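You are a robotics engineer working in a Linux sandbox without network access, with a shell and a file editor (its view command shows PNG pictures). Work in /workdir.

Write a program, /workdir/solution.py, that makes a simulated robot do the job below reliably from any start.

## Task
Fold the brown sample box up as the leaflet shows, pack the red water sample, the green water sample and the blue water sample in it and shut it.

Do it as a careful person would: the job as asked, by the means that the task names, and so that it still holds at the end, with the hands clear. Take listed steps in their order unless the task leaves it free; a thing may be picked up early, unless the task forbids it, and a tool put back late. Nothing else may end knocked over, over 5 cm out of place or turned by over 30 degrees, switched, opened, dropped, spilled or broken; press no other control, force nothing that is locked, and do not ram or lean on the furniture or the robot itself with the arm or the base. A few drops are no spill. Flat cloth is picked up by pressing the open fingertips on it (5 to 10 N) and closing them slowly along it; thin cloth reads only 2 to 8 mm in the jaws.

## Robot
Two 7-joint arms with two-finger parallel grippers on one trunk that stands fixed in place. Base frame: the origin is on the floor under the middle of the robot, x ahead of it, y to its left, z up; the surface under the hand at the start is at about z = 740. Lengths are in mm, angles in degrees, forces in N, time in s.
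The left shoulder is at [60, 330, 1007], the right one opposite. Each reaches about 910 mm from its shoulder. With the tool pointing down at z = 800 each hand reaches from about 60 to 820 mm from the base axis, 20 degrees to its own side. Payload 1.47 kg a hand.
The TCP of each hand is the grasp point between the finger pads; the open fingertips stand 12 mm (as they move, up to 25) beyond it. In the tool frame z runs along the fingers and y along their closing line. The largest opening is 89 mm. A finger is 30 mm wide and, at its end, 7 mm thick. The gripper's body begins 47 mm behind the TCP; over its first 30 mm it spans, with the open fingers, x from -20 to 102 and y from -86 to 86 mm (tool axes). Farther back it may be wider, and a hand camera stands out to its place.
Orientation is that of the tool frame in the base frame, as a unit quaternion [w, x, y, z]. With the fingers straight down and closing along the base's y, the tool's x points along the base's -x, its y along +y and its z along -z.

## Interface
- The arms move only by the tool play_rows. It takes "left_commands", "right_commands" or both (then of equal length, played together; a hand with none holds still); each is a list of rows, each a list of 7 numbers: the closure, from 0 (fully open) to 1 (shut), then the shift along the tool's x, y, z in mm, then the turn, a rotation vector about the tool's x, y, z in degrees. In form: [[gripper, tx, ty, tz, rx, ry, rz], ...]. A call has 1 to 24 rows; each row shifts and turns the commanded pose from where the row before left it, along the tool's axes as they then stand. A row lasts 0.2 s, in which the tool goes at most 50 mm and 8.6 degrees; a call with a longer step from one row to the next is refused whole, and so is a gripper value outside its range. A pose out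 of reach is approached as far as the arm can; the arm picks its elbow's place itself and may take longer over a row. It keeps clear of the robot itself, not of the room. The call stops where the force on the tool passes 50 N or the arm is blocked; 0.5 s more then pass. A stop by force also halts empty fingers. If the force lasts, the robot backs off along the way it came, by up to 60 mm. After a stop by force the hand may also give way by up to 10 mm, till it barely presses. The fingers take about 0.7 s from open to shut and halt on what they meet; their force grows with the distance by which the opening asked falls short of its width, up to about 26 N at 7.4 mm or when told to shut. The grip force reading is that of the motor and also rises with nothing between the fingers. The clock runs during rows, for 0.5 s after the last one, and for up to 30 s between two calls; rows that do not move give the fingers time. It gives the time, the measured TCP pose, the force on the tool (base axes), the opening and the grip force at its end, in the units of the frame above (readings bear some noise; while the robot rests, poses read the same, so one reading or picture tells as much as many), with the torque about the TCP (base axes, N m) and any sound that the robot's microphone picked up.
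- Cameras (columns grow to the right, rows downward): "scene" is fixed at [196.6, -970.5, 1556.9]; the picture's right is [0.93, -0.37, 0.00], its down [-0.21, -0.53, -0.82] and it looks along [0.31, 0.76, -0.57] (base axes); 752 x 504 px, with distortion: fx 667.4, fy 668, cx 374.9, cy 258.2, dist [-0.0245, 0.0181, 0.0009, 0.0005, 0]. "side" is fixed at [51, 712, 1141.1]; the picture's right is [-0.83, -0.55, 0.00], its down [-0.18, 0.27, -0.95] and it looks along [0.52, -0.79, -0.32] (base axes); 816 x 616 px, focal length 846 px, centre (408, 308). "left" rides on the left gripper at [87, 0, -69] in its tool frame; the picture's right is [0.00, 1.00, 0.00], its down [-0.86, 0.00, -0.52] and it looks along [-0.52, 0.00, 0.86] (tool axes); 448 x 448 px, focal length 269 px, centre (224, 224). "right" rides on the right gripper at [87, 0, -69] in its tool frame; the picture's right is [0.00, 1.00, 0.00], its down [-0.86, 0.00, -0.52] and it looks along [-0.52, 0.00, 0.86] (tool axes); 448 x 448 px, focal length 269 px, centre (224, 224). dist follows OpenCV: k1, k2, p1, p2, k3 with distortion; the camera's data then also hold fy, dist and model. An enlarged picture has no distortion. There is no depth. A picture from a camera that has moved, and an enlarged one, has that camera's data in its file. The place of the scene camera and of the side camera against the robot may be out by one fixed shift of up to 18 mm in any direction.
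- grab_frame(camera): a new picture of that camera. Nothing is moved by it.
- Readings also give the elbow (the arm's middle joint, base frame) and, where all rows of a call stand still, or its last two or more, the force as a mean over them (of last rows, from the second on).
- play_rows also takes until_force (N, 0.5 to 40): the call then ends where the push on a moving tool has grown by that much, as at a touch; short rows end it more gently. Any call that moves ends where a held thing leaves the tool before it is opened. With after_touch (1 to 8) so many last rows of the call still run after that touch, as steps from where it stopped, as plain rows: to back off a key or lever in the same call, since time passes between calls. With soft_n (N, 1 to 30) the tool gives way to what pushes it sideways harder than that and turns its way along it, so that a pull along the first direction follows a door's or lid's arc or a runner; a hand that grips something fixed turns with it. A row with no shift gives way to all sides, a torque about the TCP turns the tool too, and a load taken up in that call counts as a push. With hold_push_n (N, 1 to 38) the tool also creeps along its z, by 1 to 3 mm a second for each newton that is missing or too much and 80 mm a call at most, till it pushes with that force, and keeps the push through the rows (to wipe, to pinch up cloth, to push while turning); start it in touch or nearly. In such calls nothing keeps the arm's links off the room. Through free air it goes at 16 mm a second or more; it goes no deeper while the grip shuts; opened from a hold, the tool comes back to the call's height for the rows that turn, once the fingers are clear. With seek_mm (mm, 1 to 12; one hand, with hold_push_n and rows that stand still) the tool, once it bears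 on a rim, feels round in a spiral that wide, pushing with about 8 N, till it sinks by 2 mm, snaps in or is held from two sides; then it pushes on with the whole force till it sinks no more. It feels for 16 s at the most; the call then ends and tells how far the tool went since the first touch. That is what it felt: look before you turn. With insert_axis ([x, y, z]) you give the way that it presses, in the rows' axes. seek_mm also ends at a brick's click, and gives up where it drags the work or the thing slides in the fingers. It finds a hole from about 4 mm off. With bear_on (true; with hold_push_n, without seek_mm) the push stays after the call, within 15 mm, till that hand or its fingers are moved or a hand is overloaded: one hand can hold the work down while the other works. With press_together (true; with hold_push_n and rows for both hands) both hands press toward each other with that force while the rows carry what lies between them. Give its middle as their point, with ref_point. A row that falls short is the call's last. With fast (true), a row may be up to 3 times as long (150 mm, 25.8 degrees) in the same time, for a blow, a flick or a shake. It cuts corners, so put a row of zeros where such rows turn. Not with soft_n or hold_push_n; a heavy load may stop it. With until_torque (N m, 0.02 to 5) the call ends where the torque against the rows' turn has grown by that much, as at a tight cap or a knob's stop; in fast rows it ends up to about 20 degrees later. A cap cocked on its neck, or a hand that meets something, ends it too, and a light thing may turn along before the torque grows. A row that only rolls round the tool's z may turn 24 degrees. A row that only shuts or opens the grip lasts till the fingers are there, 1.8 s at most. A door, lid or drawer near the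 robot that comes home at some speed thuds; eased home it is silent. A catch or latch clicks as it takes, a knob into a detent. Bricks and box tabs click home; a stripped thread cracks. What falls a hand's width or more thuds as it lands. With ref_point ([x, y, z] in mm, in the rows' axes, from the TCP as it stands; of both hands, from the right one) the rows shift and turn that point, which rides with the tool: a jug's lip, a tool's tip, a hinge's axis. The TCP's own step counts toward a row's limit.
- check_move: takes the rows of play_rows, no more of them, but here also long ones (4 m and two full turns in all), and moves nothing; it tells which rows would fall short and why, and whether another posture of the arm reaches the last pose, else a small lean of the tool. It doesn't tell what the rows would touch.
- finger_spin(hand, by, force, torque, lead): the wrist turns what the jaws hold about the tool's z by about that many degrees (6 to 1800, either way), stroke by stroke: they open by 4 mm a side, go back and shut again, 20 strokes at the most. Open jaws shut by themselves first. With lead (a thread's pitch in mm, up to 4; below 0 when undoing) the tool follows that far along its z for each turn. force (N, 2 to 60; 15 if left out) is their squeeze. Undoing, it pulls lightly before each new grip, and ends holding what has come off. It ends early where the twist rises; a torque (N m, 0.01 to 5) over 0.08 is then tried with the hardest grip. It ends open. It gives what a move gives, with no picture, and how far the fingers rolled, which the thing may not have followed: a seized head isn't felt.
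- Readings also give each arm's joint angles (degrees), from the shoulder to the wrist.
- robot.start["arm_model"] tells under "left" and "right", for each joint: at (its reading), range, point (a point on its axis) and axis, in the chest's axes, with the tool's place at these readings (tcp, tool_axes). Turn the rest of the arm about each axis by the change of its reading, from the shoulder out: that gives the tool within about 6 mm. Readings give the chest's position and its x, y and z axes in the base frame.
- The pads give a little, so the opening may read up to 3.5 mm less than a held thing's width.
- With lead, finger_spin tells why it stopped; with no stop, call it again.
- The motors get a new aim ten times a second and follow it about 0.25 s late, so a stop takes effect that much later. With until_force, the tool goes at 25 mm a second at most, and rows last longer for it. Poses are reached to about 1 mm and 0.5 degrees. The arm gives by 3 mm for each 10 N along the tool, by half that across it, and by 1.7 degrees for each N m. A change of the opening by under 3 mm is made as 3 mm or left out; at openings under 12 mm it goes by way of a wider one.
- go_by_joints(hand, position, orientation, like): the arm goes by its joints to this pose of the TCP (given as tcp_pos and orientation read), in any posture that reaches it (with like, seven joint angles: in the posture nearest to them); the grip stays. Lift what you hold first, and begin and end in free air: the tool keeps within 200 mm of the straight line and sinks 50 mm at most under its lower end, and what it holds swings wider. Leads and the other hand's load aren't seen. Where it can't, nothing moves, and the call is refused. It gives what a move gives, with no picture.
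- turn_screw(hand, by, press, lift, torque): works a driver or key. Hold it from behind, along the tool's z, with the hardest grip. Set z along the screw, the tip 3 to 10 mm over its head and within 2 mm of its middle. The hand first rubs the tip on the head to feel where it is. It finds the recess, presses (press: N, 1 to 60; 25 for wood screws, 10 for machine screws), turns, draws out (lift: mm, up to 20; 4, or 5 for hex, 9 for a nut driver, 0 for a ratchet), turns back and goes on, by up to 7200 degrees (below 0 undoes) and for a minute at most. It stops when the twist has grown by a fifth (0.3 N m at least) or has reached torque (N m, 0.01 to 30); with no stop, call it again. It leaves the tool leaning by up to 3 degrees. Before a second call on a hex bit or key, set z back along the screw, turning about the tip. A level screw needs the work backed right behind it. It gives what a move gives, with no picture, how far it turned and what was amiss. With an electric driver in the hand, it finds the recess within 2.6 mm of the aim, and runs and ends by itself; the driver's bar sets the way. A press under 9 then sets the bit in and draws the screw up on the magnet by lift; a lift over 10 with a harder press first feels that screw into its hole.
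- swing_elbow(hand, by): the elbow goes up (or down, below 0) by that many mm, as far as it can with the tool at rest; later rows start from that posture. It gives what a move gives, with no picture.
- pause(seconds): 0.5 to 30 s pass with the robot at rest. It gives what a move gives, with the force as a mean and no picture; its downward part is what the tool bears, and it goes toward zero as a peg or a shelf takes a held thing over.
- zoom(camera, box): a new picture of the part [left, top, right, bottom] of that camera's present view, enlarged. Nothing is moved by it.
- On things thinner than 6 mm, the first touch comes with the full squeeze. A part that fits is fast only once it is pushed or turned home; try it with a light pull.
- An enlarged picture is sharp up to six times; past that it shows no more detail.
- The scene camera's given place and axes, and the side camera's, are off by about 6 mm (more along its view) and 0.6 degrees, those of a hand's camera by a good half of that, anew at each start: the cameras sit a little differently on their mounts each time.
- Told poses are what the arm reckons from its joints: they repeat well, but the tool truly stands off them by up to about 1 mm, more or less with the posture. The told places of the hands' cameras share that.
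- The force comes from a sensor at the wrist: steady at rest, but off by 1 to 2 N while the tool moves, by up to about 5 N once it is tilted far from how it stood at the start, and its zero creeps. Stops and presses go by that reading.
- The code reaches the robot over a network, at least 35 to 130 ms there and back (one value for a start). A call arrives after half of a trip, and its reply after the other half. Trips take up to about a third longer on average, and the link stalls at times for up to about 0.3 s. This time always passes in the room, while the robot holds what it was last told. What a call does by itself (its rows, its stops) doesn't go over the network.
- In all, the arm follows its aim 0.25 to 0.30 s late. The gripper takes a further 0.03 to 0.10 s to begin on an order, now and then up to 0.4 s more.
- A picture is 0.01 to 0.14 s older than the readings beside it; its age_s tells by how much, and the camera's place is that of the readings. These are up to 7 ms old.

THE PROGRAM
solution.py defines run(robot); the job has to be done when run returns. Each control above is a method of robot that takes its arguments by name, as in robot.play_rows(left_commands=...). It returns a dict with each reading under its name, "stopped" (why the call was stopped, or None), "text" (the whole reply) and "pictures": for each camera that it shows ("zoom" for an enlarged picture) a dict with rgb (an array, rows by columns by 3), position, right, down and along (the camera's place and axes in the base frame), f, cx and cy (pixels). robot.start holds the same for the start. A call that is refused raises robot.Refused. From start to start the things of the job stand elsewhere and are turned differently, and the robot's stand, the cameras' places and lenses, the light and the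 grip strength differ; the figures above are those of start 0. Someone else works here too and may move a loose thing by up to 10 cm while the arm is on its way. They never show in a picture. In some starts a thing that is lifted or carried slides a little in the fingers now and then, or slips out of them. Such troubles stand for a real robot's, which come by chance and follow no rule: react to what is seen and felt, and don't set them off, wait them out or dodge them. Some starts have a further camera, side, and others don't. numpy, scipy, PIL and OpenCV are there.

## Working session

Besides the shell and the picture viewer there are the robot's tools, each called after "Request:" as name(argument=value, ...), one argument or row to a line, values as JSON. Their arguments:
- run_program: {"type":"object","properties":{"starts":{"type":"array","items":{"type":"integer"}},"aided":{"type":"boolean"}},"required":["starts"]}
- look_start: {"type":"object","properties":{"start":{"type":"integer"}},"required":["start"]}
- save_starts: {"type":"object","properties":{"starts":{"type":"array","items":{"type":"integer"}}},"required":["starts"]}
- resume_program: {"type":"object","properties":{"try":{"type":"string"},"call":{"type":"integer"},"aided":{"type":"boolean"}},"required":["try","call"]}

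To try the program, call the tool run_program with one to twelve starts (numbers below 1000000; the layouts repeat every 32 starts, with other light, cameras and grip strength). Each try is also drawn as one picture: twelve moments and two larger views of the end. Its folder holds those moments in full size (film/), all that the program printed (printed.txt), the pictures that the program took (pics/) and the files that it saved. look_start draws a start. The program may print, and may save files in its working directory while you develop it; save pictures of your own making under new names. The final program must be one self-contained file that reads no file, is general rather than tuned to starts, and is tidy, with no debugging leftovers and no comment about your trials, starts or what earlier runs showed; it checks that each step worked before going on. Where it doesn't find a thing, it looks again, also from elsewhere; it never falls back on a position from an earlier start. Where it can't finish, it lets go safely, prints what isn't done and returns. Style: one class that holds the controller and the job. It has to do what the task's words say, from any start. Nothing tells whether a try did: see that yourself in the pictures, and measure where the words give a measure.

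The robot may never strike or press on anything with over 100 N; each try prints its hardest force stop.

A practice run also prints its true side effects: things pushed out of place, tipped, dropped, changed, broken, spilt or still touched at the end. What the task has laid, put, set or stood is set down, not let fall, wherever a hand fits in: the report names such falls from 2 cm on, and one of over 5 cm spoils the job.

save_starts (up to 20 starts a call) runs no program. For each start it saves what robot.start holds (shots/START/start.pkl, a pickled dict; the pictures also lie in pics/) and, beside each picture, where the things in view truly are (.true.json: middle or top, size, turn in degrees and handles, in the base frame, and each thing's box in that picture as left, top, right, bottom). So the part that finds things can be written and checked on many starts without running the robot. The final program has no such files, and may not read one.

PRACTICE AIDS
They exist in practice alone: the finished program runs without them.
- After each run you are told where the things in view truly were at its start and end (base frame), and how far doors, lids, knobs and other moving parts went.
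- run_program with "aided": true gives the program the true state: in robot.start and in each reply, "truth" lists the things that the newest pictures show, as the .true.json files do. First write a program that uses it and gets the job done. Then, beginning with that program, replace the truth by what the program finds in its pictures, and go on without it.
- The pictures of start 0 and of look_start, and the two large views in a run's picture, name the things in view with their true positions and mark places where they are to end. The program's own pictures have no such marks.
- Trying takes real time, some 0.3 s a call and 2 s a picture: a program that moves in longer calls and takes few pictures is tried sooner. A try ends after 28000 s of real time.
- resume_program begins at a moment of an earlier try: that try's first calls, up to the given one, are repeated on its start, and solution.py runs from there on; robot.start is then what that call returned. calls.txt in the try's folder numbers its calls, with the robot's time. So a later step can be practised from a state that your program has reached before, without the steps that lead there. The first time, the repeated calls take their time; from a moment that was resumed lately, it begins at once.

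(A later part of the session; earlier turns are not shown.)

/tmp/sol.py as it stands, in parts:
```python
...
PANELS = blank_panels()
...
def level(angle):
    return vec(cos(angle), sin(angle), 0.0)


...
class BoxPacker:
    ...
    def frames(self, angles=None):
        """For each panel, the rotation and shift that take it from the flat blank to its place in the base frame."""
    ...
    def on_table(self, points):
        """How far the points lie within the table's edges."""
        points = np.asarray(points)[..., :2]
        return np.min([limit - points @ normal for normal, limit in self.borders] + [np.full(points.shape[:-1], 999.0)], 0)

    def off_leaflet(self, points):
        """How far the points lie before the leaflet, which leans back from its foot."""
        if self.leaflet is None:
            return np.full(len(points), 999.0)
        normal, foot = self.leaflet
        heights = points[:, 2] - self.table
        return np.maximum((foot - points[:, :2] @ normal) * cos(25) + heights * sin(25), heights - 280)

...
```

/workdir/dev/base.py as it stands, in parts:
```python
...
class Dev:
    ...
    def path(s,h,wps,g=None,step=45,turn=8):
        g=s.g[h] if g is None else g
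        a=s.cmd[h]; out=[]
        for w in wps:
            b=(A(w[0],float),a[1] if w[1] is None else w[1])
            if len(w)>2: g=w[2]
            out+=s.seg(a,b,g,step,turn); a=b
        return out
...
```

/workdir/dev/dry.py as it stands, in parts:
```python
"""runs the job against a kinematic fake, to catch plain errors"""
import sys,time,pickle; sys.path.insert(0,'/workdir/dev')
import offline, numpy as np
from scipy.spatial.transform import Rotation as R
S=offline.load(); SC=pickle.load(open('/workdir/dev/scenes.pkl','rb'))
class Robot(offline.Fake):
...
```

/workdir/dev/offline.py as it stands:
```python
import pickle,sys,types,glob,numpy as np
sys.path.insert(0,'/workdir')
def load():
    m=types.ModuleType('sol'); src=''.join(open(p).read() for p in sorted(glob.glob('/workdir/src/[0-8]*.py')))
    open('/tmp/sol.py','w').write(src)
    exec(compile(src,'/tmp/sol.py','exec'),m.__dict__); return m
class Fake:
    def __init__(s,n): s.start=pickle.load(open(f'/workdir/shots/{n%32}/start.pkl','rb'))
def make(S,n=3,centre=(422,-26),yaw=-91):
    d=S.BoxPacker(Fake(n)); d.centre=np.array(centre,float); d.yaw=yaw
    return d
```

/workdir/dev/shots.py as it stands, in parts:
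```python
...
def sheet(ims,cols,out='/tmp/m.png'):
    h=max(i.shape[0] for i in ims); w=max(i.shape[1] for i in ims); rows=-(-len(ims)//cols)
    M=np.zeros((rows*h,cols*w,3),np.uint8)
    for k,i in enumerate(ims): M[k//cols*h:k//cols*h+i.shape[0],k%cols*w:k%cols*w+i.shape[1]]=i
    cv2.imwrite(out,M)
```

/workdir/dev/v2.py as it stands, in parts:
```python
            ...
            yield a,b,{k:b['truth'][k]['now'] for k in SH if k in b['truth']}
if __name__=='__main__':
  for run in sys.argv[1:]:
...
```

Request:
run_program(
  starts=[16,17,18,21,22,25,26,27,28,29,30],
  aided=true,
)

```text
start 16: the program ran to its end; ended at 33 s after 17 calls; force stops 0; side effects: none; picture: runs/056_start16/film.png
truly, at the start (base frame, mm): brown sample box middle [426.0, 36.0, 741.0], turned -78.0 degrees; red water sample middle [373.0, -172.0, 754.0], turned 147.0 degrees; brown sample box inside top [428.0, 36.0, 743.0], turned -78.0 degrees; green water sample middle [590.0, -173.0, 754.0], turned 108.0 degrees; blue water sample middle [371.0, 242.0, 754.0], turned -145.0 degrees; brown sample box left side middle [405.0, 137.0, 741.0], turned to 0.0 degrees (shut 90.0, open 0.0); brown sample box left back ear middle [491.0, 154.0, 741.0], turned to 0.0 degrees (shut 90.0, open 0.0); brown sample box left front ear middle [317.0, 118.0, 741.0], turned to -0.0 degrees (shut 90.0, open 0.0); brown sample box back wall middle [513.0, 54.0, 741.0], turned to -0.0 degrees (shut 90.0, open 0.0); brown sample box left lid wing middle [578.0, 162.0, 741.0], turned to 0.0 degrees (shut 90.0, open 0.0); brown sample box front wall middle [340.0, 17.0, 741.0], turned to -0.0 degrees (shut 90.0, open 0.0); brown sample box right back ear middle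 [533.0, -47.0, 741.0], turned to 0.0 degrees (shut 90.0, open 0.0); brown sample box lid middle [594.0, 71.0, 741.0], turned to -0.0 degrees (shut 90.0, open 0.0); brown sample box right side middle [448.0, -65.0, 741.0], turned to 0.0 degrees (shut 90.0, open 0.0); brown sample box wall top middle [316.0, 12.0, 741.0], turned to -0.0 degrees (shut 90.0, open 0.0); brown sample box inner wall middle [292.0, 7.0, 741.0], turned to 0.0 degrees (shut 90.0, open 0.0)
truly, at the end (base frame, mm): brown sample box middle [426.0, 36.0, 741.0], turned -78.0 degrees; red water sample middle [373.0, -172.0, 754.0], turned 147.0 degrees; brown sample box inside top [428.0, 36.0, 743.0], turned -78.0 degrees; green water sample middle [590.0, -173.0, 754.0], turned 108.0 degrees; blue water sample middle [371.0, 242.0, 754.0], turned -145.0 degrees; brown sample box left front ear middle [317.0, 118.0, 741.0], turned to -0.0 degrees (shut 90.0, open 0.0); brown sample box left side middle [405.0, 137.0, 741.0], turned to 0.0 degrees (shut 90.0, open 0.0); brown sample box left back ear middle [491.0, 154.0, 741.0], turned to 0.0 degrees (shut 90.0, open 0.0); brown sample box right front ear middle [359.0, -84.0, 741.0], turned to -0.0 degrees (shut 90.0, open 0.0)
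truly, parts that move: brown sample box left side turns from 90 (shut) to 0 (open) degrees: 0 at the start, 0 to 0 on the way, 0 at the end; brown sample box left back ear turns from 90 (shut) to 0 (open) degrees: 0 at the start, 0 to 0 on the way, 0 at the end; brown sample box left front ear turns from 90 (shut) to 0 (open) degrees: -0 at the start, -0 to -0 on the way, -0 at the end; brown sample box back wall turns from 90 (shut) to 0 (open) degrees: -0 at the start, -0 to -0 on the way, -0 at the end; brown sample box left lid wing turns from 90 (shut) to 0 (open) degrees: 0 at the start, 0 to 0 on the way, 0 at the end; brown sample box front wall turns from 90 (shut) to 0 (open) degrees: -0 at the start, -0 to -0 on the way, -0 at the end; brown sample box right back ear turns from 90 (shut) to 0 (open) degrees: 0 at the start, 0 to 0 on the way, 0 at the end; brown sample box lid turns from 90 (shut) to 0 (open) degrees: -0 at the start, -0 to -0 on the way, -0 at the end
The box is folded, packed and shut.

start 17: the program ran to its end; ended at 27 s after 12 calls; force stops 0; side effects: none; picture: runs/056_start17/film.png
truly, at the start (base frame, mm): brown sample box middle [472.0, -42.0, 741.0], turned 98.0 degrees; red water sample middle [362.0, -226.0, 754.0], turned 26.0 degrees; brown sample box inside top [471.0, -43.0, 743.0], turned 98.0 degrees; green water sample middle [562.0, -225.0, 754.0], turned -136.0 degrees; blue water sample middle [439.0, 196.0, 754.0], turned 120.0 degrees; brown sample box right side middle [458.0, 60.0, 741.0], turned to 0.0 degrees (shut 90.0, open 0.0); brown sample box left side middle [487.0, -144.0, 741.0], turned to 0.0 degrees (shut 90.0, open 0.0); brown sample box right front ear middle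 [547.0, 72.0, 741.0], turned to -0.0 degrees (shut 90.0, open 0.0); brown sample box left back ear middle [400.0, -157.0, 741.0], turned to 0.0 degrees (shut 90.0, open 0.0); brown sample box left front ear middle [576.0, -132.0, 741.0], turned to -0.0 degrees (shut 90.0, open 0.0); brown sample box right back ear middle [371.0, 47.0, 741.0], turned to 0.0 degrees (shut 90.0, open 0.0); brown sample box front wall middle [560.0, -30.0, 741.0], turned to -0.0 degrees (shut 90.0, open 0.0); brown sample box wall top middle [584.0, -26.0, 741.0], turned to -0.0 degrees (shut 90.0, open 0.0); brown sample box inner wall middle [609.0, -23.0, 741.0], turned to 0.0 degrees (shut 90.0, open 0.0); brown sample box left lid wing middle [313.0, -159.0, 741.0], turned to 0.0 degrees (shut 90.0, open 0.0); brown sample box back wall middle [385.0, -55.0, 741.0], turned to -0.0 degrees (shut 90.0, open 0.0)
truly, at the end (base frame, mm): brown sample box middle [472.0, -42.0, 741.0], turned 98.0 degrees; red water sample middle [362.0, -226.0, 754.0], turned 26.0 degrees; brown sample box inside top [471.0, -43.0, 743.0], turned 98.0 degrees; green water sample middle [562.0, -225.0, 754.0], turned -136.0 degrees; blue water sample middle [439.0, 196.0, 754.0], turned 120.0 degrees; brown sample box left lid wing middle [313.0, -159.0, 741.0], turned to 0.0 degrees (shut 90.0, open 0.0); brown sample box left back ear middle [400.0, -157.0, 741.0], turned to 0.0 degrees (shut 90.0, open 0.0); brown sample box left side middle [487.0, -144.0, 741.0], turned to 0.0 degrees (shut 90.0, open 0.0); brown sample box lid flap middle [225.0, -77.0, 741.0], turned to -0.0 degrees (shut 90.0, open 0.0); brown sample box lid middle [303.0, -66.0, 741.0], turned to -0.0 degrees (shut 90.0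, open 0.0)
truly, parts that move: brown sample box right side turns from 90 (shut) to 0 (open) degrees: 0 at the start, 0 to 0 on the way, 0 at the end; brown sample box left side turns from 90 (shut) to 0 (open) degrees: 0 at the start, 0 to 0 on the way, 0 at the end; brown sample box right front ear turns from 90 (shut) to 0 (open) degrees: -0 at the start, -0 to -0 on the way, -0 at the end; brown sample box left back ear turns from 90 (shut) to 0 (open) degrees: 0 at the start, 0 to 0 on the way, 0 at the end; brown sample box left front ear turns from 90 (shut) to 0 (open) degrees: -0 at the start, -0 to -0 on the way, -0 at the end; brown sample box right back ear turns from 90 (shut) to 0 (open) degrees: 0 at the start, 0 to 0 on the way, 0 at the end; brown sample box front wall turns from 90 (shut) to 0 (open) degrees: -0 at the start, -0 to -0 on the way, -0 at the end; brown sample box wall top turns from 90 (shut) to 0 (open) degrees: -0 at the start, -0 to -0 on the way, -0 at the end
The box is folded, packed and shut.

start 18: the program ran to its end; ended at 21 s after 10 calls; force stops 0; side effects: none; picture: runs/056_start18/film.png
truly, at the start (base frame, mm): brown sample box middle [518.0, 33.0, 741.0], turned -120.0 degrees; red water sample middle [424.0, -94.0, 754.0], turned 17.0 degrees; brown sample box inside top [519.0, 33.0, 743.0], turned -120.0 degrees; green water sample middle [508.0, -194.0, 754.0], turned 1.0 degrees; blue water sample middle [645.0, 224.0, 754.0], turned -80.0 degrees; brown sample box left front ear middle [490.0, 168.0, 741.0], turned to -0.0 degrees (shut 90.0, open 0.0); brown sample box inner wall middle [398.0, 102.0, 741.0], turned to -0.0 degrees (shut 90.0, open 0.0); brown sample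 box wall top middle [419.0, 90.0, 741.0], turned to -0.0 degrees (shut 90.0, open 0.0); brown sample box front wall middle [441.0, 77.0, 741.0], turned to -0.0 degrees (shut 90.0, open 0.0); brown sample box right side middle [466.0, -56.0, 741.0], turned to 0.0 degrees (shut 90.0, open 0.0); brown sample box left side middle [569.0, 123.0, 741.0], turned to 0.0 degrees (shut 90.0, open 0.0); brown sample box right back ear middle [542.0, -100.0, 741.0], turned to 0.0 degrees (shut 90.0, open 0.0); brown sample box right front ear middle [388.0, -11.0, 741.0], turned to -0.0 degrees (shut 90.0, open 0.0); brown sample box right lid wing middle [622.0, -134.0, 741.0], turned to 0.0 degrees (shut 90.0, open 0.0); brown sample box left back ear middle [645.0, 79.0, 741.0], turned to 0.0 degrees (shut 90.0, open 0.0); brown sample box back wall middle [594.0, -11.0, 741.0], turned to -0.0 degrees (shut 90.0, open 0.0)
truly, at the end (base frame, mm): brown sample box middle [518.0, 33.0, 741.0], turned -120.0 degrees; red water sample middle [424.0, -94.0, 754.0], turned 17.0 degrees; brown sample box inside top [519.0, 33.0, 743.0], turned -120.0 degrees; green water sample middle [508.0, -194.0, 754.0], turned 1.0 degrees; blue water sample middle [645.0, 224.0, 754.0], turned -80.0 degrees; brown sample box left front ear middle [490.0, 168.0, 741.0], turned to -0.0 degrees (shut 90.0, open 0.0); brown sample box inner wall middle [398.0, 102.0, 741.0], turned to -0.0 degrees (shut 90.0, open 0.0); brown sample box wall top middle [419.0, 90.0, 741.0], turned to -0.0 degrees (shut 90.0, open 0.0); brown sample box front wall middle [441.0, 77.0, 741.0], turned to -0.0 degrees (shut 90.0, open 0.0)
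truly, parts that move: brown sample box left front ear turns from 90 (shut) to 0 (open) degrees: -0 at the start, -0 to -0 on the way, -0 at the end; brown sample box inner wall turns from 90 (shut) to 0 (open) degrees: -0 at the start, -0 to -0 on the way, -0 at the end; brown sample box wall top turns from 90 (shut) to 0 (open) degrees: -0 at the start, -0 to -0 on the way, -0 at the end; brown sample box front wall turns from 90 (shut) to 0 (open) degrees: -0 at the start, -0 to -0 on the way, -0 at the end; brown sample box right side turns from 90 (shut) to 0 (open) degrees: 0 at the start, 0 to 0 on the way, 0 at the end; brown sample box left side turns from 90 (shut) to 0 (open) degrees: 0 at the start, 0 to 0 on the way, 0 at the end; brown sample box right back ear turns from 90 (shut) to 0 (open) degrees: 0 at the start, 0 to 0 on the way, 0 at the end; brown sample box right front ear turns from 90 (shut) to 0 (open) degrees: -0 at the start, -0 to -0 on the way, -0 at the end
The box is folded, packed and shut.

start 21: the program ran to its end; ended at 31 s after 17 calls; force stops 0; side effects: none; picture: runs/056_start21/film.png
truly, at the start (base frame, mm): brown sample box middle [555.0, 60.0, 741.0], turned -119.0 degrees; red water sample middle [351.0, -13.0, 754.0], turned -111.0 degrees; brown sample box inside top [557.0, 59.0, 743.0], turned -119.0 degrees; green water sample middle [589.0, -156.0, 754.0], turned -164.0 degrees; blue water sample middle [773.0, 200.0, 754.0], turned 8.0 degrees; brown sample box left front ear middle [525.0, 193.0, 741.0], turned to -0.0 degrees (shut 90.0, open 0.0); brown sample box inner wall middle [435.0, 126.0, 741.0], turned to -0.0 degrees (shut 90.0, open 0.0); brown sample box wall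 top middle [456.0, 114.0, 741.0], turned to -0.0 degrees (shut 90.0, open 0.0); brown sample box front wall middle [478.0, 102.0, 741.0], turned to -0.0 degrees (shut 90.0, open 0.0); brown sample box left side middle [605.0, 150.0, 741.0], turned to 0.0 degrees (shut 90.0, open 0.0); brown sample box right front ear middle [427.0, 13.0, 741.0], turned to -0.0 degrees (shut 90.0, open 0.0); brown sample box right side middle [506.0, -31.0, 741.0], turned to 0.0 degrees (shut 90.0, open 0.0); brown sample box left back ear middle [682.0, 108.0, 741.0], turned to 0.0 degrees (shut 90.0, open 0.0); brown sample box right back ear middle [583.0, -72.0, 741.0], turned to 0.0 degrees (shut 90.0, open 0.0); brown sample box back wall middle [633.0, 18.0, 741.0], turned to -0.0 degrees (shut 90.0, open 0.0); brown sample box right lid wing middle [664.0, -105.0, 741.0], turned to 0.0 degrees (shut 90.0, open 0.0)
truly, at the end (base frame, mm): brown sample box middle [555.0, 60.0, 741.0], turned -119.0 degrees; red water sample middle [351.0, -13.0, 754.0], turned -111.0 degrees; brown sample box inside top [557.0, 59.0, 743.0], turned -119.0 degrees; green water sample middle [589.0, -156.0, 754.0], turned -164.0 degrees; blue water sample middle [773.0, 200.0, 754.0], turned 8.0 degrees; brown sample box left front ear middle [525.0, 193.0, 741.0], turned to -0.0 degrees (shut 90.0, open 0.0); brown sample box inner wall middle [435.0, 126.0, 741.0], turned to -0.0 degrees (shut 90.0, open 0.0); brown sample box wall top middle [456.0, 114.0, 741.0], turned to -0.0 degrees (shut 90.0, open 0.0); brown sample box front wall middle [478.0, 102.0, 741.0], turned to -0.0 degrees (shut 90.0, open 0.0)
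truly, parts that move: brown sample box left front ear turns from 90 (shut) to 0 (open) degrees: -0 at the start, -0 to -0 on the way, -0 at the end; brown sample box inner wall turns from 90 (shut) to 0 (open) degrees: -0 at the start, -0 to -0 on the way, -0 at the end; brown sample box wall top turns from 90 (shut) to 0 (open) degrees: -0 at the start, -0 to -0 on the way, -0 at the end; brown sample box front wall turns from 90 (shut) to 0 (open) degrees: -0 at the start, -0 to -0 on the way, -0 at the end; brown sample box left side turns from 90 (shut) to 0 (open) degrees: 0 at the start, 0 to 0 on the way, 0 at the end; brown sample box right front ear turns from 90 (shut) to 0 (open) degrees: -0 at the start, -0 to -0 on the way, -0 at the end; brown sample box right side turns from 90 (shut) to 0 (open) degrees: 0 at the start, 0 to 0 on the way, 0 at the end; brown sample box left back ear turns from 90 (shut) to 0 (open) degrees: 0 at the start, 0 to 0 on the way, 0 at the end
The box is folded, packed and shut.

start 22: the program ran to its end; ended at 28 s after 15 calls; force stops 0; side effects: none; picture: runs/056_start22/film.png
truly, at the start (base frame, mm): brown sample box middle [468.0, -4.0, 741.0], turned -128.0 degrees; red water sample middle [376.0, -162.0, 754.0], turned 142.0 degrees; brown sample box inside top [469.0, -5.0, 743.0], turned -128.0 degrees; green water sample middle [557.0, -276.0, 754.0], turned 45.0 degrees; blue water sample middle [634.0, 118.0, 754.0], turned -119.0 degrees; brown sample box left front ear middle [459.0, 133.0, 741.0], turned to -0.0 degrees (shut 90.0, open 0.0); brown sample box wall top middle [378.0, 65.0, 741.0], turned to -0.0 degrees (shut 90.0, open 0.0); brown sample box inner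 wall middle [359.0, 80.0, 741.0], turned to -0.0 degrees (shut 90.0, open 0.0); brown sample box front wall middle [398.0, 50.0, 741.0], turned to -0.0 degrees (shut 90.0, open 0.0); brown sample box left side middle [531.0, 78.0, 741.0], turned to 0.0 degrees (shut 90.0, open 0.0); brown sample box right back ear middle [474.0, -139.0, 741.0], turned to 0.0 degrees (shut 90.0, open 0.0); brown sample box left back ear middle [600.0, 24.0, 741.0], turned to 0.0 degrees (shut 90.0, open 0.0); brown sample box right front ear middle [333.0, -30.0, 741.0], turned to -0.0 degrees (shut 90.0, open 0.0); brown sample box right side middle [405.0, -85.0, 741.0], turned to 0.0 degrees (shut 90.0, open 0.0); brown sample box right lid wing middle [548.0, -184.0, 741.0], turned to 0.0 degrees (shut 90.0, open 0.0); brown sample box back wall middle [538.0, -58.0, 741.0], turned to -0.0 degrees (shut 90.0, open 0.0)
truly, at the end (base frame, mm): brown sample box middle [468.0, -4.0, 741.0], turned -128.0 degrees; red water sample middle [376.0, -162.0, 754.0], turned 142.0 degrees; brown sample box inside top [469.0, -5.0, 743.0], turned -128.0 degrees; green water sample middle [557.0, -276.0, 754.0], turned 45.0 degrees; blue water sample middle [634.0, 118.0, 754.0], turned -119.0 degrees; brown sample box left front ear middle [459.0, 133.0, 741.0], turned to -0.0 degrees (shut 90.0, open 0.0); brown sample box right back ear middle [474.0, -139.0, 741.0], turned to 0.0 degrees (shut 90.0, open 0.0); brown sample box inner wall middle [359.0, 80.0, 741.0], turned to -0.0 degrees (shut 90.0, open 0.0); brown sample box right lid wing middle [548.0, -184.0, 741.0], turned to 0.0 degrees (shut 90.0, open 0.0); brown sample box right side middle [405.0, -85.0, 741.0], turned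 to 0.0 degrees (shut 90.0, open 0.0); brown sample box wall top middle [378.0, 65.0, 741.0], turned to -0.0 degrees (shut 90.0, open 0.0)
truly, parts that move: brown sample box left front ear turns from 90 (shut) to 0 (open) degrees: -0 at the start, -0 to -0 on the way, -0 at the end; brown sample box wall top turns from 90 (shut) to 0 (open) degrees: -0 at the start, -0 to -0 on the way, -0 at the end; brown sample box inner wall turns from 90 (shut) to 0 (open) degrees: -0 at the start, -0 to -0 on the way, -0 at the end; brown sample box front wall turns from 90 (shut) to 0 (open) degrees: -0 at the start, -0 to -0 on the way, -0 at the end; brown sample box left side turns from 90 (shut) to 0 (open) degrees: 0 at the start, 0 to 0 on the way, 0 at the end; brown sample box right back ear turns from 90 (shut) to 0 (open) degrees: 0 at the start, 0 to 0 on the way, 0 at the end; brown sample box left back ear turns from 90 (shut) to 0 (open) degrees: 0 at the start, 0 to 0 on the way, 0 at the end; brown sample box right front ear turns from 90 (shut) to 0 (open) degrees: -0 at the start, -0 to -0 on the way, -0 at the end
The box is folded, packed and shut.

start 25: the program ran to its end; ended at 27 s after 14 calls; force stops 0; side effects: none; picture: runs/056_start25/film.png
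truly, at the start (base frame, mm): brown sample box middle [545.0, -18.0, 741.0], turned -104.0 degrees; red water sample middle [283.0, -87.0, 754.0], turned -60.0 degrees; brown sample box inside top [547.0, -18.0, 743.0], turned -104.0 degrees; green water sample middle [395.0, -178.0, 754.0], turned 11.0 degrees; blue water sample middle [540.0, 177.0, 754.0], turned 36.0 degrees; brown sample box left front ear middle [483.0, 104.0, 741.0], turned to -0.0 degrees (shut 90.0, open 0.0); brown sample box inner wall middle [412.0, 16.0, 741.0], turned to 0.0 degrees (shut 90.0, open 0.0); brown sample box wall top middle [435.0, 10.0, 741.0], turned to -0.0 degrees (shut 90.0, open 0.0); brown sample box right side middle [520.0, -118.0, 741.0], turned to 0.0 degrees (shut 90.0, open 0.0); brown sample box left side middle [570.0, 82.0, 741.0], turned to 0.0 degrees (shut 90.0, open 0.0); brown sample box right front ear middle [432.0, -96.0, 741.0], turned to -0.0 degrees (shut 90.0, open 0.0); brown sample box front wall middle [460.0, 4.0, 741.0], turned to -0.0 degrees (shut 90.0, open 0.0); brown sample box right back ear middle [605.0, -139.0, 741.0], turned to 0.0 degrees (shut 90.0, open 0.0); brown sample box left back ear middle [655.0, 60.0, 741.0], turned to 0.0 degrees (shut 90.0, open 0.0); brown sample box back wall middle [631.0, -40.0, 741.0], turned to -0.0 degrees (shut 90.0, open 0.0); brown sample box right lid wing middle [691.0, -151.0, 741.0], turned to 0.0 degrees (shut 90.0, open 0.0)
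truly, at the end (base frame, mm): brown sample box middle [545.0, -18.0, 741.0], turned -104.0 degrees; red water sample middle [283.0, -87.0, 754.0], turned -60.0 degrees; brown sample box inside top [547.0, -18.0, 743.0], turned -104.0 degrees; green water sample middle [395.0, -178.0, 754.0], turned 11.0 degrees; blue water sample middle [540.0, 177.0, 754.0], turned 36.0 degrees; brown sample box right front ear middle [432.0, -96.0, 741.0], turned to -0.0 degrees (shut 90.0, open 0.0); brown sample box left front ear middle [483.0, 104.0, 741.0], turned to -0.0 degrees (shut 90.0, open 0.0)
truly, parts that move: brown sample box left front ear turns from 90 (shut) to 0 (open) degrees: -0 at the start, -0 to -0 on the way, -0 at the end; brown sample box inner wall turns from 90 (shut) to 0 (open) degrees: 0 at the start, 0 to 0 on the way, 0 at the end; brown sample box wall top turns from 90 (shut) to 0 (open) degrees: -0 at the start, -0 to -0 on the way, -0 at the end; brown sample box right side turns from 90 (shut) to 0 (open) degrees: 0 at the start, 0 to 0 on the way, 0 at the end; brown sample box left side turns from 90 (shut) to 0 (open) degrees: 0 at the start, 0 to 0 on the way, 0 at the end; brown sample box right front ear turns from 90 (shut) to 0 (open) degrees: -0 at the start, -0 to -0 on the way, -0 at the end; brown sample box front wall turns from 90 (shut) to 0 (open) degrees: -0 at the start, -0 to -0 on the way, -0 at the end; brown sample box right back ear turns from 90 (shut) to 0 (open) degrees: 0 at the start, 0 to 0 on the way, 0 at the end
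The box is folded, packed and shut.

start 26: the program ran to its end; ended at 28 s after 14 calls; force stops 0; side effects: none; picture: runs/056_start26/film.png
truly, at the start (base frame, mm): brown sample box middle [543.0, 70.0, 741.0], turned -145.0 degrees; red water sample middle [409.0, -44.0, 754.0], turned 84.0 degrees; brown sample box inside top [544.0, 69.0, 743.0], turned -145.0 degrees; green water sample middle [506.0, -153.0, 754.0], turned 127.0 degrees; blue water sample middle [832.0, 134.0, 754.0], turned 27.0 degrees; brown sample box right back ear middle [508.0, -61.0, 741.0], turned to 0.0 degrees (shut 90.0, open 0.0); brown sample box right lid wing middle [565.0, -126.0, 741.0], turned to 0.0 degrees (shut 90.0, open 0.0); brown sample box right side middle [458.0, 11.0, 741.0], turned to 0.0 degrees (shut 90.0, open 0.0); brown sample box inner wall middle [465.0, 183.0, 741.0], turned to -0.0 degrees (shut 90.0, open 0.0); brown sample box wall top middle [479.0, 163.0, 741.0], turned to -0.0 degrees (shut 90.0, open 0.0); brown sample box front wall middle [493.0, 143.0, 741.0], turned to -0.0 degrees (shut 90.0, open 0.0); brown sample box lid middle [640.0, -71.0, 741.0], turned to -0.0 degrees (shut 90.0, open 0.0); brown sample box back wall middle [593.0, -3.0, 741.0], turned to -0.0 degrees (shut 90.0, open 0.0); brown sample box right front ear middle [407.0, 86.0, 741.0], turned to -0.0 degrees (shut 90.0, open 0.0); brown sample box left front ear middle [576.0, 203.0, 741.0], turned to -0.0 degrees (shut 90.0, open 0.0); brown sample box lid flap middle [685.0, -136.0, 741.0], turned to 0.0 degrees (shut 90.0, open 0.0)
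truly, at the end (base frame, mm): brown sample box middle [543.0, 70.0, 741.0], turned -145.0 degrees; red water sample middle [409.0, -44.0, 754.0], turned 84.0 degrees; brown sample box inside top [544.0, 69.0, 743.0], turned -145.0 degrees; green water sample middle [506.0, -153.0, 754.0], turned 127.0 degrees; blue water sample middle [832.0, 134.0, 754.0], turned 27.0 degrees; brown sample box inner wall middle [465.0, 183.0, 741.0], turned to -0.0 degrees (shut 90.0, open 0.0); brown sample box wall top middle [479.0, 163.0, 741.0], turned to -0.0 degrees (shut 90.0, open 0.0); brown sample box front wall middle [493.0, 143.0, 741.0], turned to -0.0 degrees (shut 90.0, open 0.0); brown sample box right front ear middle [407.0, 86.0, 741.0], turned to -0.0 degrees (shut 90.0, open 0.0); brown sample box left front ear middle [576.0, 203.0, 741.0], turned to -0.0 degrees (shut 90.0, open 0.0)
truly, parts that move: brown sample box right back ear turns from 90 (shut) to 0 (open) degrees: 0 at the start, 0 to 0 on the way, 0 at the end; brown sample box right lid wing turns from 90 (shut) to 0 (open) degrees: 0 at the start, 0 to 0 on the way, 0 at the end; brown sample box right side turns from 90 (shut) to 0 (open) degrees: 0 at the start, 0 to 0 on the way, 0 at the end; brown sample box inner wall turns from 90 (shut) to 0 (open) degrees: -0 at the start, -0 to -0 on the way, -0 at the end; brown sample box wall top turns from 90 (shut) to 0 (open) degrees: -0 at the start, -0 to -0 on the way, -0 at the end; brown sample box front wall turns from 90 (shut) to 0 (open) degrees: -0 at the start, -0 to -0 on the way, -0 at the end; brown sample box lid turns from 90 (shut) to 0 (open) degrees: -0 at the start, -0 to -0 on the way, -0 at the end; brown sample box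 back wall turns from 90 (shut) to 0 (open) degrees: -0 at the start, -0 to -0 on the way, -0 at the end
The box is folded, packed and shut.

start 27: the program ran to its end; ended at 28 s after 15 calls; force stops 0; side effects: none; picture: runs/056_start27/film.png
truly, at the start (base frame, mm): brown sample box middle [533.0, -74.0, 741.0], turned -128.0 degrees; red water sample middle [299.0, -120.0, 754.0], turned -62.0 degrees; brown sample box inside top [534.0, -75.0, 743.0], turned -128.0 degrees; green water sample middle [446.0, -248.0, 754.0], turned 153.0 degrees; blue water sample middle [672.0, 90.0, 754.0], turned 94.0 degrees; brown sample box left front ear middle [524.0, 63.0, 741.0], turned to -0.0 degrees (shut 90.0, open 0.0); brown sample box inner wall middle [423.0, 10.0, 741.0], turned to 0.0 degrees (shut 90.0, open 0.0); brown sample box wall top middle [443.0, -5.0, 741.0], turned to -0.0 degrees (shut 90.0, open 0.0); brown sample box front wall middle [463.0, -20.0, 741.0], turned to -0.0 degrees (shut 90.0, open 0.0); brown sample box left side middle [595.0, 8.0, 741.0], turned to 0.0 degrees (shut 90.0, open 0.0); brown sample box right front ear middle [398.0, -101.0, 741.0], turned to -0.0 degrees (shut 90.0, open 0.0); brown sample box right side middle [470.0, -156.0, 741.0], turned to 0.0 degrees (shut 90.0, open 0.0); brown sample box right back ear middle [539.0, -209.0, 741.0], turned to 0.0 degrees (shut 90.0, open 0.0); brown sample box left back ear middle [665.0, -46.0, 741.0], turned to 0.0 degrees (shut 90.0, open 0.0); brown sample box back wall middle [602.0, -128.0, 741.0], turned to -0.0 degrees (shut 90.0, open 0.0); brown sample box right lid wing middle [614.0, -254.0, 741.0], turned to 0.0 degrees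 (shut 90.0, open 0.0)
truly, at the end (base frame, mm): brown sample box middle [533.0, -74.0, 741.0], turned -128.0 degrees; red water sample middle [299.0, -120.0, 754.0], turned -62.0 degrees; brown sample box inside top [534.0, -75.0, 743.0], turned -128.0 degrees; green water sample middle [446.0, -248.0, 754.0], turned 153.0 degrees; blue water sample middle [672.0, 90.0, 754.0], turned 94.0 degrees; brown sample box right side middle [470.0, -156.0, 741.0], turned to 0.0 degrees (shut 90.0, open 0.0); brown sample box right back ear middle [539.0, -209.0, 741.0], turned to 0.0 degrees (shut 90.0, open 0.0); brown sample box right front ear middle [398.0, -101.0, 741.0], turned to -0.0 degrees (shut 90.0, open 0.0); brown sample box right lid wing middle [614.0, -254.0, 741.0], turned to 0.0 degrees (shut 90.0, open 0.0)
truly, parts that move: brown sample box left front ear turns from 90 (shut) to 0 (open) degrees: -0 at the start, -0 to -0 on the way, -0 at the end; brown sample box inner wall turns from 90 (shut) to 0 (open) degrees: 0 at the start, 0 to 0 on the way, 0 at the end; brown sample box wall top turns from 90 (shut) to 0 (open) degrees: -0 at the start, -0 to -0 on the way, -0 at the end; brown sample box front wall turns from 90 (shut) to 0 (open) degrees: -0 at the start, -0 to -0 on the way, -0 at the end; brown sample box left side turns from 90 (shut) to 0 (open) degrees: 0 at the start, 0 to 0 on the way, 0 at the end; brown sample box right front ear turns from 90 (shut) to 0 (open) degrees: -0 at the start, -0 to -0 on the way, -0 at the end; brown sample box right side turns from 90 (shut) to 0 (open) degrees: 0 at the start, 0 to 0 on the way, 0 at the end; brown sample box right back ear turns from 90 (shut) to 0 (open) degrees: 0 at the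 start, 0 to 0 on the way, 0 at the end
The box is folded, packed and shut.

start 28: the program ran to its end; ended at 28 s after 15 calls; force stops 0; side effects: none; picture: runs/056_start28/film.png
truly, at the start (base frame, mm): brown sample box middle [405.0, -20.0, 741.0], turned -95.0 degrees; red water sample middle [390.0, -245.0, 754.0], turned -4.0 degrees; brown sample box inside top [407.0, -20.0, 743.0], turned -95.0 degrees; green water sample middle [485.0, -253.0, 754.0], turned -18.0 degrees; blue water sample middle [417.0, 208.0, 754.0], turned 1.0 degrees; brown sample box left side middle [414.0, 83.0, 741.0], turned to 0.0 degrees (shut 90.0, open 0.0); brown sample box left back ear middle [502.0, 74.0, 741.0], turned to 0.0 degrees (shut 90.0, open 0.0); brown sample box right side middle [395.0, -123.0, 741.0], turned to 0.0 degrees (shut 90.0, open 0.0); brown sample box right back ear middle [483.0, -131.0, 741.0], turned to 0.0 degrees (shut 90.0, open 0.0); brown sample box left front ear middle [324.0, 91.0, 741.0], turned to -0.0 degrees (shut 90.0, open 0.0); brown sample box back wall middle [493.0, -28.0, 741.0], turned to -0.0 degrees (shut 90.0, open 0.0); brown sample box left lid wing middle [587.0, 56.0, 741.0], turned to 0.0 degrees (shut 90.0, open 0.0); brown sample box right front ear middle [305.0, -114.0, 741.0], turned to -0.0 degrees (shut 90.0, open 0.0); brown sample box front wall middle [317.0, -12.0, 741.0], turned to -0.0 degrees (shut 90.0, open 0.0); brown sample box right lid wing middle [570.0, -129.0, 741.0], turned to 0.0 degrees (shut 90.0, open 0.0); brown sample box lid middle [575.0, -36.0, 741.0], turned to -0.0 degrees (shut 90.0, open 0.0)
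truly, at the end (base frame, mm): brown sample box middle [405.0, -20.0, 741.0], turned -95.0 degrees; red water sample middle [390.0, -245.0, 754.0], turned -4.0 degrees; brown sample box inside top [407.0, -20.0, 743.0], turned -95.0 degrees; green water sample middle [485.0, -253.0, 754.0], turned -18.0 degrees; blue water sample middle [417.0, 208.0, 754.0], turned 1.0 degrees; brown sample box right front ear middle [305.0, -114.0, 741.0], turned to -0.0 degrees (shut 90.0, open 0.0); brown sample box right side middle [395.0, -123.0, 741.0], turned to 0.0 degrees (shut 90.0, open 0.0); brown sample box left front ear middle [324.0, 91.0, 741.0], turned to -0.0 degrees (shut 90.0, open 0.0); brown sample box right back ear middle [483.0, -131.0, 741.0], turned to 0.0 degrees (shut 90.0, open 0.0); brown sample box left side middle [414.0, 83.0, 741.0], turned to 0.0 degrees (shut 90.0, open 0.0)
truly, parts that move: brown sample box left side turns from 90 (shut) to 0 (open) degrees: 0 at the start, 0 to 0 on the way, 0 at the end; brown sample box left back ear turns from 90 (shut) to 0 (open) degrees: 0 at the start, 0 to 0 on the way, 0 at the end; brown sample box right side turns from 90 (shut) to 0 (open) degrees: 0 at the start, 0 to 0 on the way, 0 at the end; brown sample box right back ear turns from 90 (shut) to 0 (open) degrees: 0 at the start, 0 to 0 on the way, 0 at the end; brown sample box left front ear turns from 90 (shut) to 0 (open) degrees: -0 at the start, -0 to -0 on the way, -0 at the end; brown sample box back wall turns from 90 (shut) to 0 (open) degrees: -0 at the start, -0 to -0 on the way, -0 at the end; brown sample box left lid wing turns from 90 (shut) to 0 (open) degrees: 0 at the start, 0 to 0 on the way, 0 at the end; brown sample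 box right front ear turns from 90 (shut) to 0 (open) degrees: -0 at the start, -0 to -0 on the way, -0 at the end
The box is folded, packed and shut.

start 29: the program ran to its end; ended at 28 s after 15 calls; force stops 0; side effects: none; picture: runs/056_start29/film.png
truly, at the start (base frame, mm): brown sample box middle [603.0, -154.0, 741.0], turned 57.0 degrees; red water sample middle [514.0, -333.0, 754.0], turned 54.0 degrees; brown sample box inside top [602.0, -153.0, 743.0], turned 57.0 degrees; green water sample middle [385.0, -238.0, 754.0], turned 107.0 degrees; blue water sample middle [696.0, 67.0, 754.0], turned -54.0 degrees; brown sample box lid flap middle [393.0, -19.0, 741.0], turned to 0.0 degrees (shut 90.0, open 0.0); brown sample box left back ear middle [474.0, -193.0, 741.0], turned to 0.0 degrees (shut 90.0, open 0.0); brown sample box right lid wing middle [507.0, 18.0, 741.0], turned to 0.0 degrees (shut 90.0, open 0.0); brown sample box left lid wing middle [406.0, -138.0, 741.0], turned to 0.0 degrees (shut 90.0, open 0.0); brown sample box left side middle [547.0, -241.0, 741.0], turned to 0.0 degrees (shut 90.0, open 0.0); brown sample box lid middle [459.0, -61.0, 741.0], turned to -0.0 degrees (shut 90.0, open 0.0); brown sample box left front ear middle [623.0, -289.0, 741.0], turned to -0.0 degrees (shut 90.0, open 0.0); brown sample box back wall middle [529.0, -106.0, 741.0], turned to -0.0 degrees (shut 90.0, open 0.0); brown sample box right back ear middle [585.0, -20.0, 741.0], turned to 0.0 degrees (shut 90.0, open 0.0); brown sample box front wall middle [677.0, -202.0, 741.0], turned to -0.0 degrees (shut 90.0, open 0.0)
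truly, at the end (base frame, mm): brown sample box middle [603.0, -154.0, 741.0], turned 57.0 degrees; red water sample middle [514.0, -333.0, 754.0], turned 54.0 degrees; brown sample box inside top [602.0, -153.0, 743.0], turned 57.0 degrees; green water sample middle [385.0, -238.0, 754.0], turned 107.0 degrees; blue water sample middle [696.0, 67.0, 754.0], turned -54.0 degrees; brown sample box left back ear middle [474.0, -193.0, 741.0], turned to 0.0 degrees (shut 90.0, open 0.0); brown sample box left lid wing middle [406.0, -138.0, 741.0], turned to 0.0 degrees (shut 90.0, open 0.0); brown sample box left side middle [547.0, -241.0, 741.0], turned to 0.0 degrees (shut 90.0, open 0.0); brown sample box left front ear middle [623.0, -289.0, 741.0], turned to -0.0 degrees (shut 90.0, open 0.0)
truly, parts that move: brown sample box lid flap turns from 90 (shut) to 0 (open) degrees: 0 at the start, 0 to 0 on the way, 0 at the end; brown sample box left back ear turns from 90 (shut) to 0 (open) degrees: 0 at the start, 0 to 0 on the way, 0 at the end; brown sample box right lid wing turns from 90 (shut) to 0 (open) degrees: 0 at the start, 0 to 0 on the way, 0 at the end; brown sample box left lid wing turns from 90 (shut) to 0 (open) degrees: 0 at the start, 0 to 0 on the way, 0 at the end; brown sample box left side turns from 90 (shut) to 0 (open) degrees: 0 at the start, 0 to 0 on the way, 0 at the end; brown sample box lid turns from 90 (shut) to 0 (open) degrees: -0 at the start, -0 to -0 on the way, -0 at the end; brown sample box left front ear turns from 90 (shut) to 0 (open) degrees: -0 at the start, -0 to -0 on the way, -0 at the end; brown sample box back wall turns from 90 (shut) to 0 (open) degrees: -0 at the start, -0 to -0 on the way, -0 at the end
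The box is folded, packed and shut.

start 30: the program ran to its end; ended at 21 s after 12 calls; force stops 0; side effects: none; picture: runs/056_start30/film.png
truly, at the start (base frame, mm): brown sample box middle [394.0, -27.0, 741.0], turned -82.0 degrees; red water sample middle [396.0, -197.0, 754.0], turned 141.0 degrees; brown sample box inside top [395.0, -27.0, 743.0], turned -82.0 degrees; green water sample middle [544.0, -186.0, 754.0], turned -24.0 degrees; blue water sample middle [418.0, 200.0, 754.0], turned -65.0 degrees; brown sample box left lid wing middle [553.0, 89.0, 741.0], turned to 0.0 degrees (shut 90.0, open 0.0); brown sample box left back ear middle [466.0, 87.0, 741.0], turned to 0.0 degrees (shut 90.0, open 0.0); brown sample box right side middle [408.0, -129.0, 741.0], turned to 0.0 degrees (shut 90.0, open 0.0); brown sample box lid middle [563.0, -3.0, 741.0], turned to -0.0 degrees (shut 90.0, open 0.0); brown sample box right back ear middle [495.0, -117.0, 741.0], turned to 0.0 degrees (shut 90.0, open 0.0); brown sample box lid flap middle [641.0, 8.0, 741.0], turned to 0.0 degrees (shut 90.0, open 0.0); box leaflet middle [782.0, 33.0, 873.0], turned -86.0 degrees; brown sample box right front ear middle [319.0, -142.0, 741.0], turned to -0.0 degrees (shut 90.0, open 0.0); brown sample box left side middle [379.0, 75.0, 741.0], turned to 0.0 degrees (shut 90.0, open 0.0); brown sample box back wall middle [481.0, -15.0, 741.0], turned to -0.0 degrees (shut 90.0, open 0.0); brown sample box right lid wing middle [579.0, -95.0, 741.0], turned to 0.0 degrees (shut 90.0, open 0.0)
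truly, at the end (base frame, mm): brown sample box middle [394.0, -27.0, 741.0], turned -82.0 degrees; red water sample middle [396.0, -197.0, 754.0], turned 141.0 degrees; brown sample box inside top [395.0, -27.0, 743.0], turned -82.0 degrees; green water sample middle [544.0, -186.0, 754.0], turned -24.0 degrees; blue water sample middle [418.0, 200.0, 754.0], turned -65.0 degrees; brown sample box right front ear middle [319.0, -142.0, 741.0], turned to -0.0 degrees (shut 90.0, open 0.0); brown sample box right side middle [408.0, -129.0, 741.0], turned to 0.0 degrees (shut 90.0, open 0.0); brown sample box left side middle [379.0, 75.0, 741.0], turned to 0.0 degrees (shut 90.0, open 0.0); brown sample box left front ear middle [290.0, 62.0, 741.0], turned to -0.0 degrees (shut 90.0, open 0.0); brown sample box right back ear middle [495.0, -117.0, 741.0], turned to 0.0 degrees (shut 90.0, open 0.0)
truly, parts that move: brown sample box left lid wing turns from 90 (shut) to 0 (open) degrees: 0 at the start, 0 to 0 on the way, 0 at the end; brown sample box left back ear turns from 90 (shut) to 0 (open) degrees: 0 at the start, 0 to 0 on the way, 0 at the end; brown sample box right side turns from 90 (shut) to 0 (open) degrees: 0 at the start, 0 to 0 on the way, 0 at the end; brown sample box lid turns from 90 (shut) to 0 (open) degrees: -0 at the start, -0 to -0 on the way, -0 at the end; brown sample box right back ear turns from 90 (shut) to 0 (open) degrees: 0 at the start, 0 to 0 on the way, 0 at the end; brown sample box lid flap turns from 90 (shut) to 0 (open) degrees: 0 at the start, 0 to 0 on the way, 0 at the end; brown sample box right front ear turns from 90 (shut) to 0 (open) degrees: -0 at the start, -0 to -0 on the way, -0 at the end; brown sample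 box left side turns from 90 (shut) to 0 (open) degrees: 0 at the start, 0 to 0 on the way, 0 at the end
The box is folded, packed and shut.
```

```bash
cd /workdir && grep -h "## survey" runs/056_*/log.txt | sed -E 's/ true.*//' | cut -c1-100; cat > dev/mkscenes.py <<'EOF'
import pickle,glob,re,numpy as np
SC=pickle.load(open('/workdir/dev/scenes.pkl','rb'))
print({k:list(v) for k,v in list(SC.items())[:1]})
for p in sorted(glob.glob('/workdir/runs/05[2-9]_start*/dev.pkl')):
    n=int(re.search(r'start(\d+)',p).group(1))%32
    st=pickle.load(open(p,'rb'))[1]; s=st[min(st)]
    if min(st)<30: SC[n]={k:s[k] for k in ("table","borders","leaflet","mounts","centre","yaw","angles","samples")}
pickle.dump(SC,open('/workdir/dev/scenes.pkl','wb')); print(sorted(SC))
EOF
python3 dev/mkscenes.py
cat > dev/map.py <<'EOF'
import sys,pickle; sys.path.insert(0,'/workdir/dev')
import offline,shots,numpy as np,cv2
def draw(S,d,title='',extra=None,k=0.25):
    W,H=int(1300*k),int(900*k)
    im=np.full((H,W,3),255,np.uint8)
    def px(p): p=np.asarray(p,float); return np.int32(np.stack([(650-p[...,1])*k,(1000-p[...,0])*k],-1))
    yy,xx=np.mgrid[:H,:W]; P=np.stack([1000-yy/k,650-xx/k,np.full(xx.shape,d.table)],-1).reshape(-1,3)
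    im[(d.on_table(P)<0).reshape(H,W)]=200; im[((d.off_leaflet(P)<0)&(d.on_table(P)>0)).reshape(H,W)]=(200,220,255)
    for s in (330,-330):
        for r in (712,820): cv2.circle(im,tuple(map(int,px((60,s)))),int(r*k),(150,150,150),1)
    R,T=d.frames()
    for r,t,(_,_,_,o) in zip(R,T,S.PANELS.values()): cv2.polylines(im,[px(np.array([(x,y,0) for x,y in o])@r.T+t)],True,(30,80,140),1)
    for c,(p,a) in d.samples.items():
        v=S.level(a)[:2]*25; cv2.line(im,tuple(map(int,px(p-v))),tuple(map(int,px(p+v))),dict(red=(0,0,255),green=(0,160,0),blue=(255,0,0))[c],int(28*k))
    if extra: extra(im,px)
    cv2.putText(im,title,(3,14),0,0.45,(0,0,0),1); cv2.rectangle(im,(0,0),(W-1,H-1),(0,0,0),1)
    return im
if __name__=='__main__':
    S=offline.load(); SC=pickle.load(open('/workdir/dev/scenes.pkl','rb')); ims=[]
    for n in sorted(SC):
        d=offline.make(S,n); d.__dict__.update(SC[n]); ims.append(draw(S,d,str(n),k=0.2))
    shots.sheet(ims,6)
EOF
python3 dev/map.py
```

```text
[13 15s] ## survey at [425.9  35.6] -78.3  err [-0.5  0. ] -0.0 
[9 8s] ## survey at [472.2 -41.8] 98.0  err [0.  0.6] -0.2 
[9 8s] ## survey at [517.1  32.2] -119.9  err [-0.5 -1.2] 0.2 
[13 13s] ## survey at [555.8  60.2] -118.7  err [0.6 0.4] -0.1 
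[11 9s] ## survey at [467.1  -3. ] -127.5  err [-0.7  0.8] 0.3 
[10 8s] ## survey at [544.8 -18.4] -104.0  err [-0.4 -0.4] 0.1 
[10 8s] ## survey at [543.4  70.5] -145.3  err [0.4 0.5] 0.1 
[9 8s] ## survey at [533.7 -75.3] -127.5  err [ 1.1 -1.3] 0.1 
[11 10s] ## survey at [405.1 -20.8] -95.3  err [ 0.3 -0.8] -0.0 
[11 10s] ## survey at [ 603.1 -152.5] 57.5  err [0.1 1.4] 0.3 
[11 8s] ## survey at [393.6 -27.5] -82.0  err [-0.2 -0.4] 0.0 
{0: ['table', 'borders', 'leaflet', 'centre', 'yaw', 'samples']}
[0, 1, 2, 3, 4, 5, 6, 7, 8, 9, 10, 11, 12, 13, 14, 15, 16, 17, 18, 19, 20, 21, 22, 23, 24, 25, 26, 27, 28, 29, 30, 31]
```

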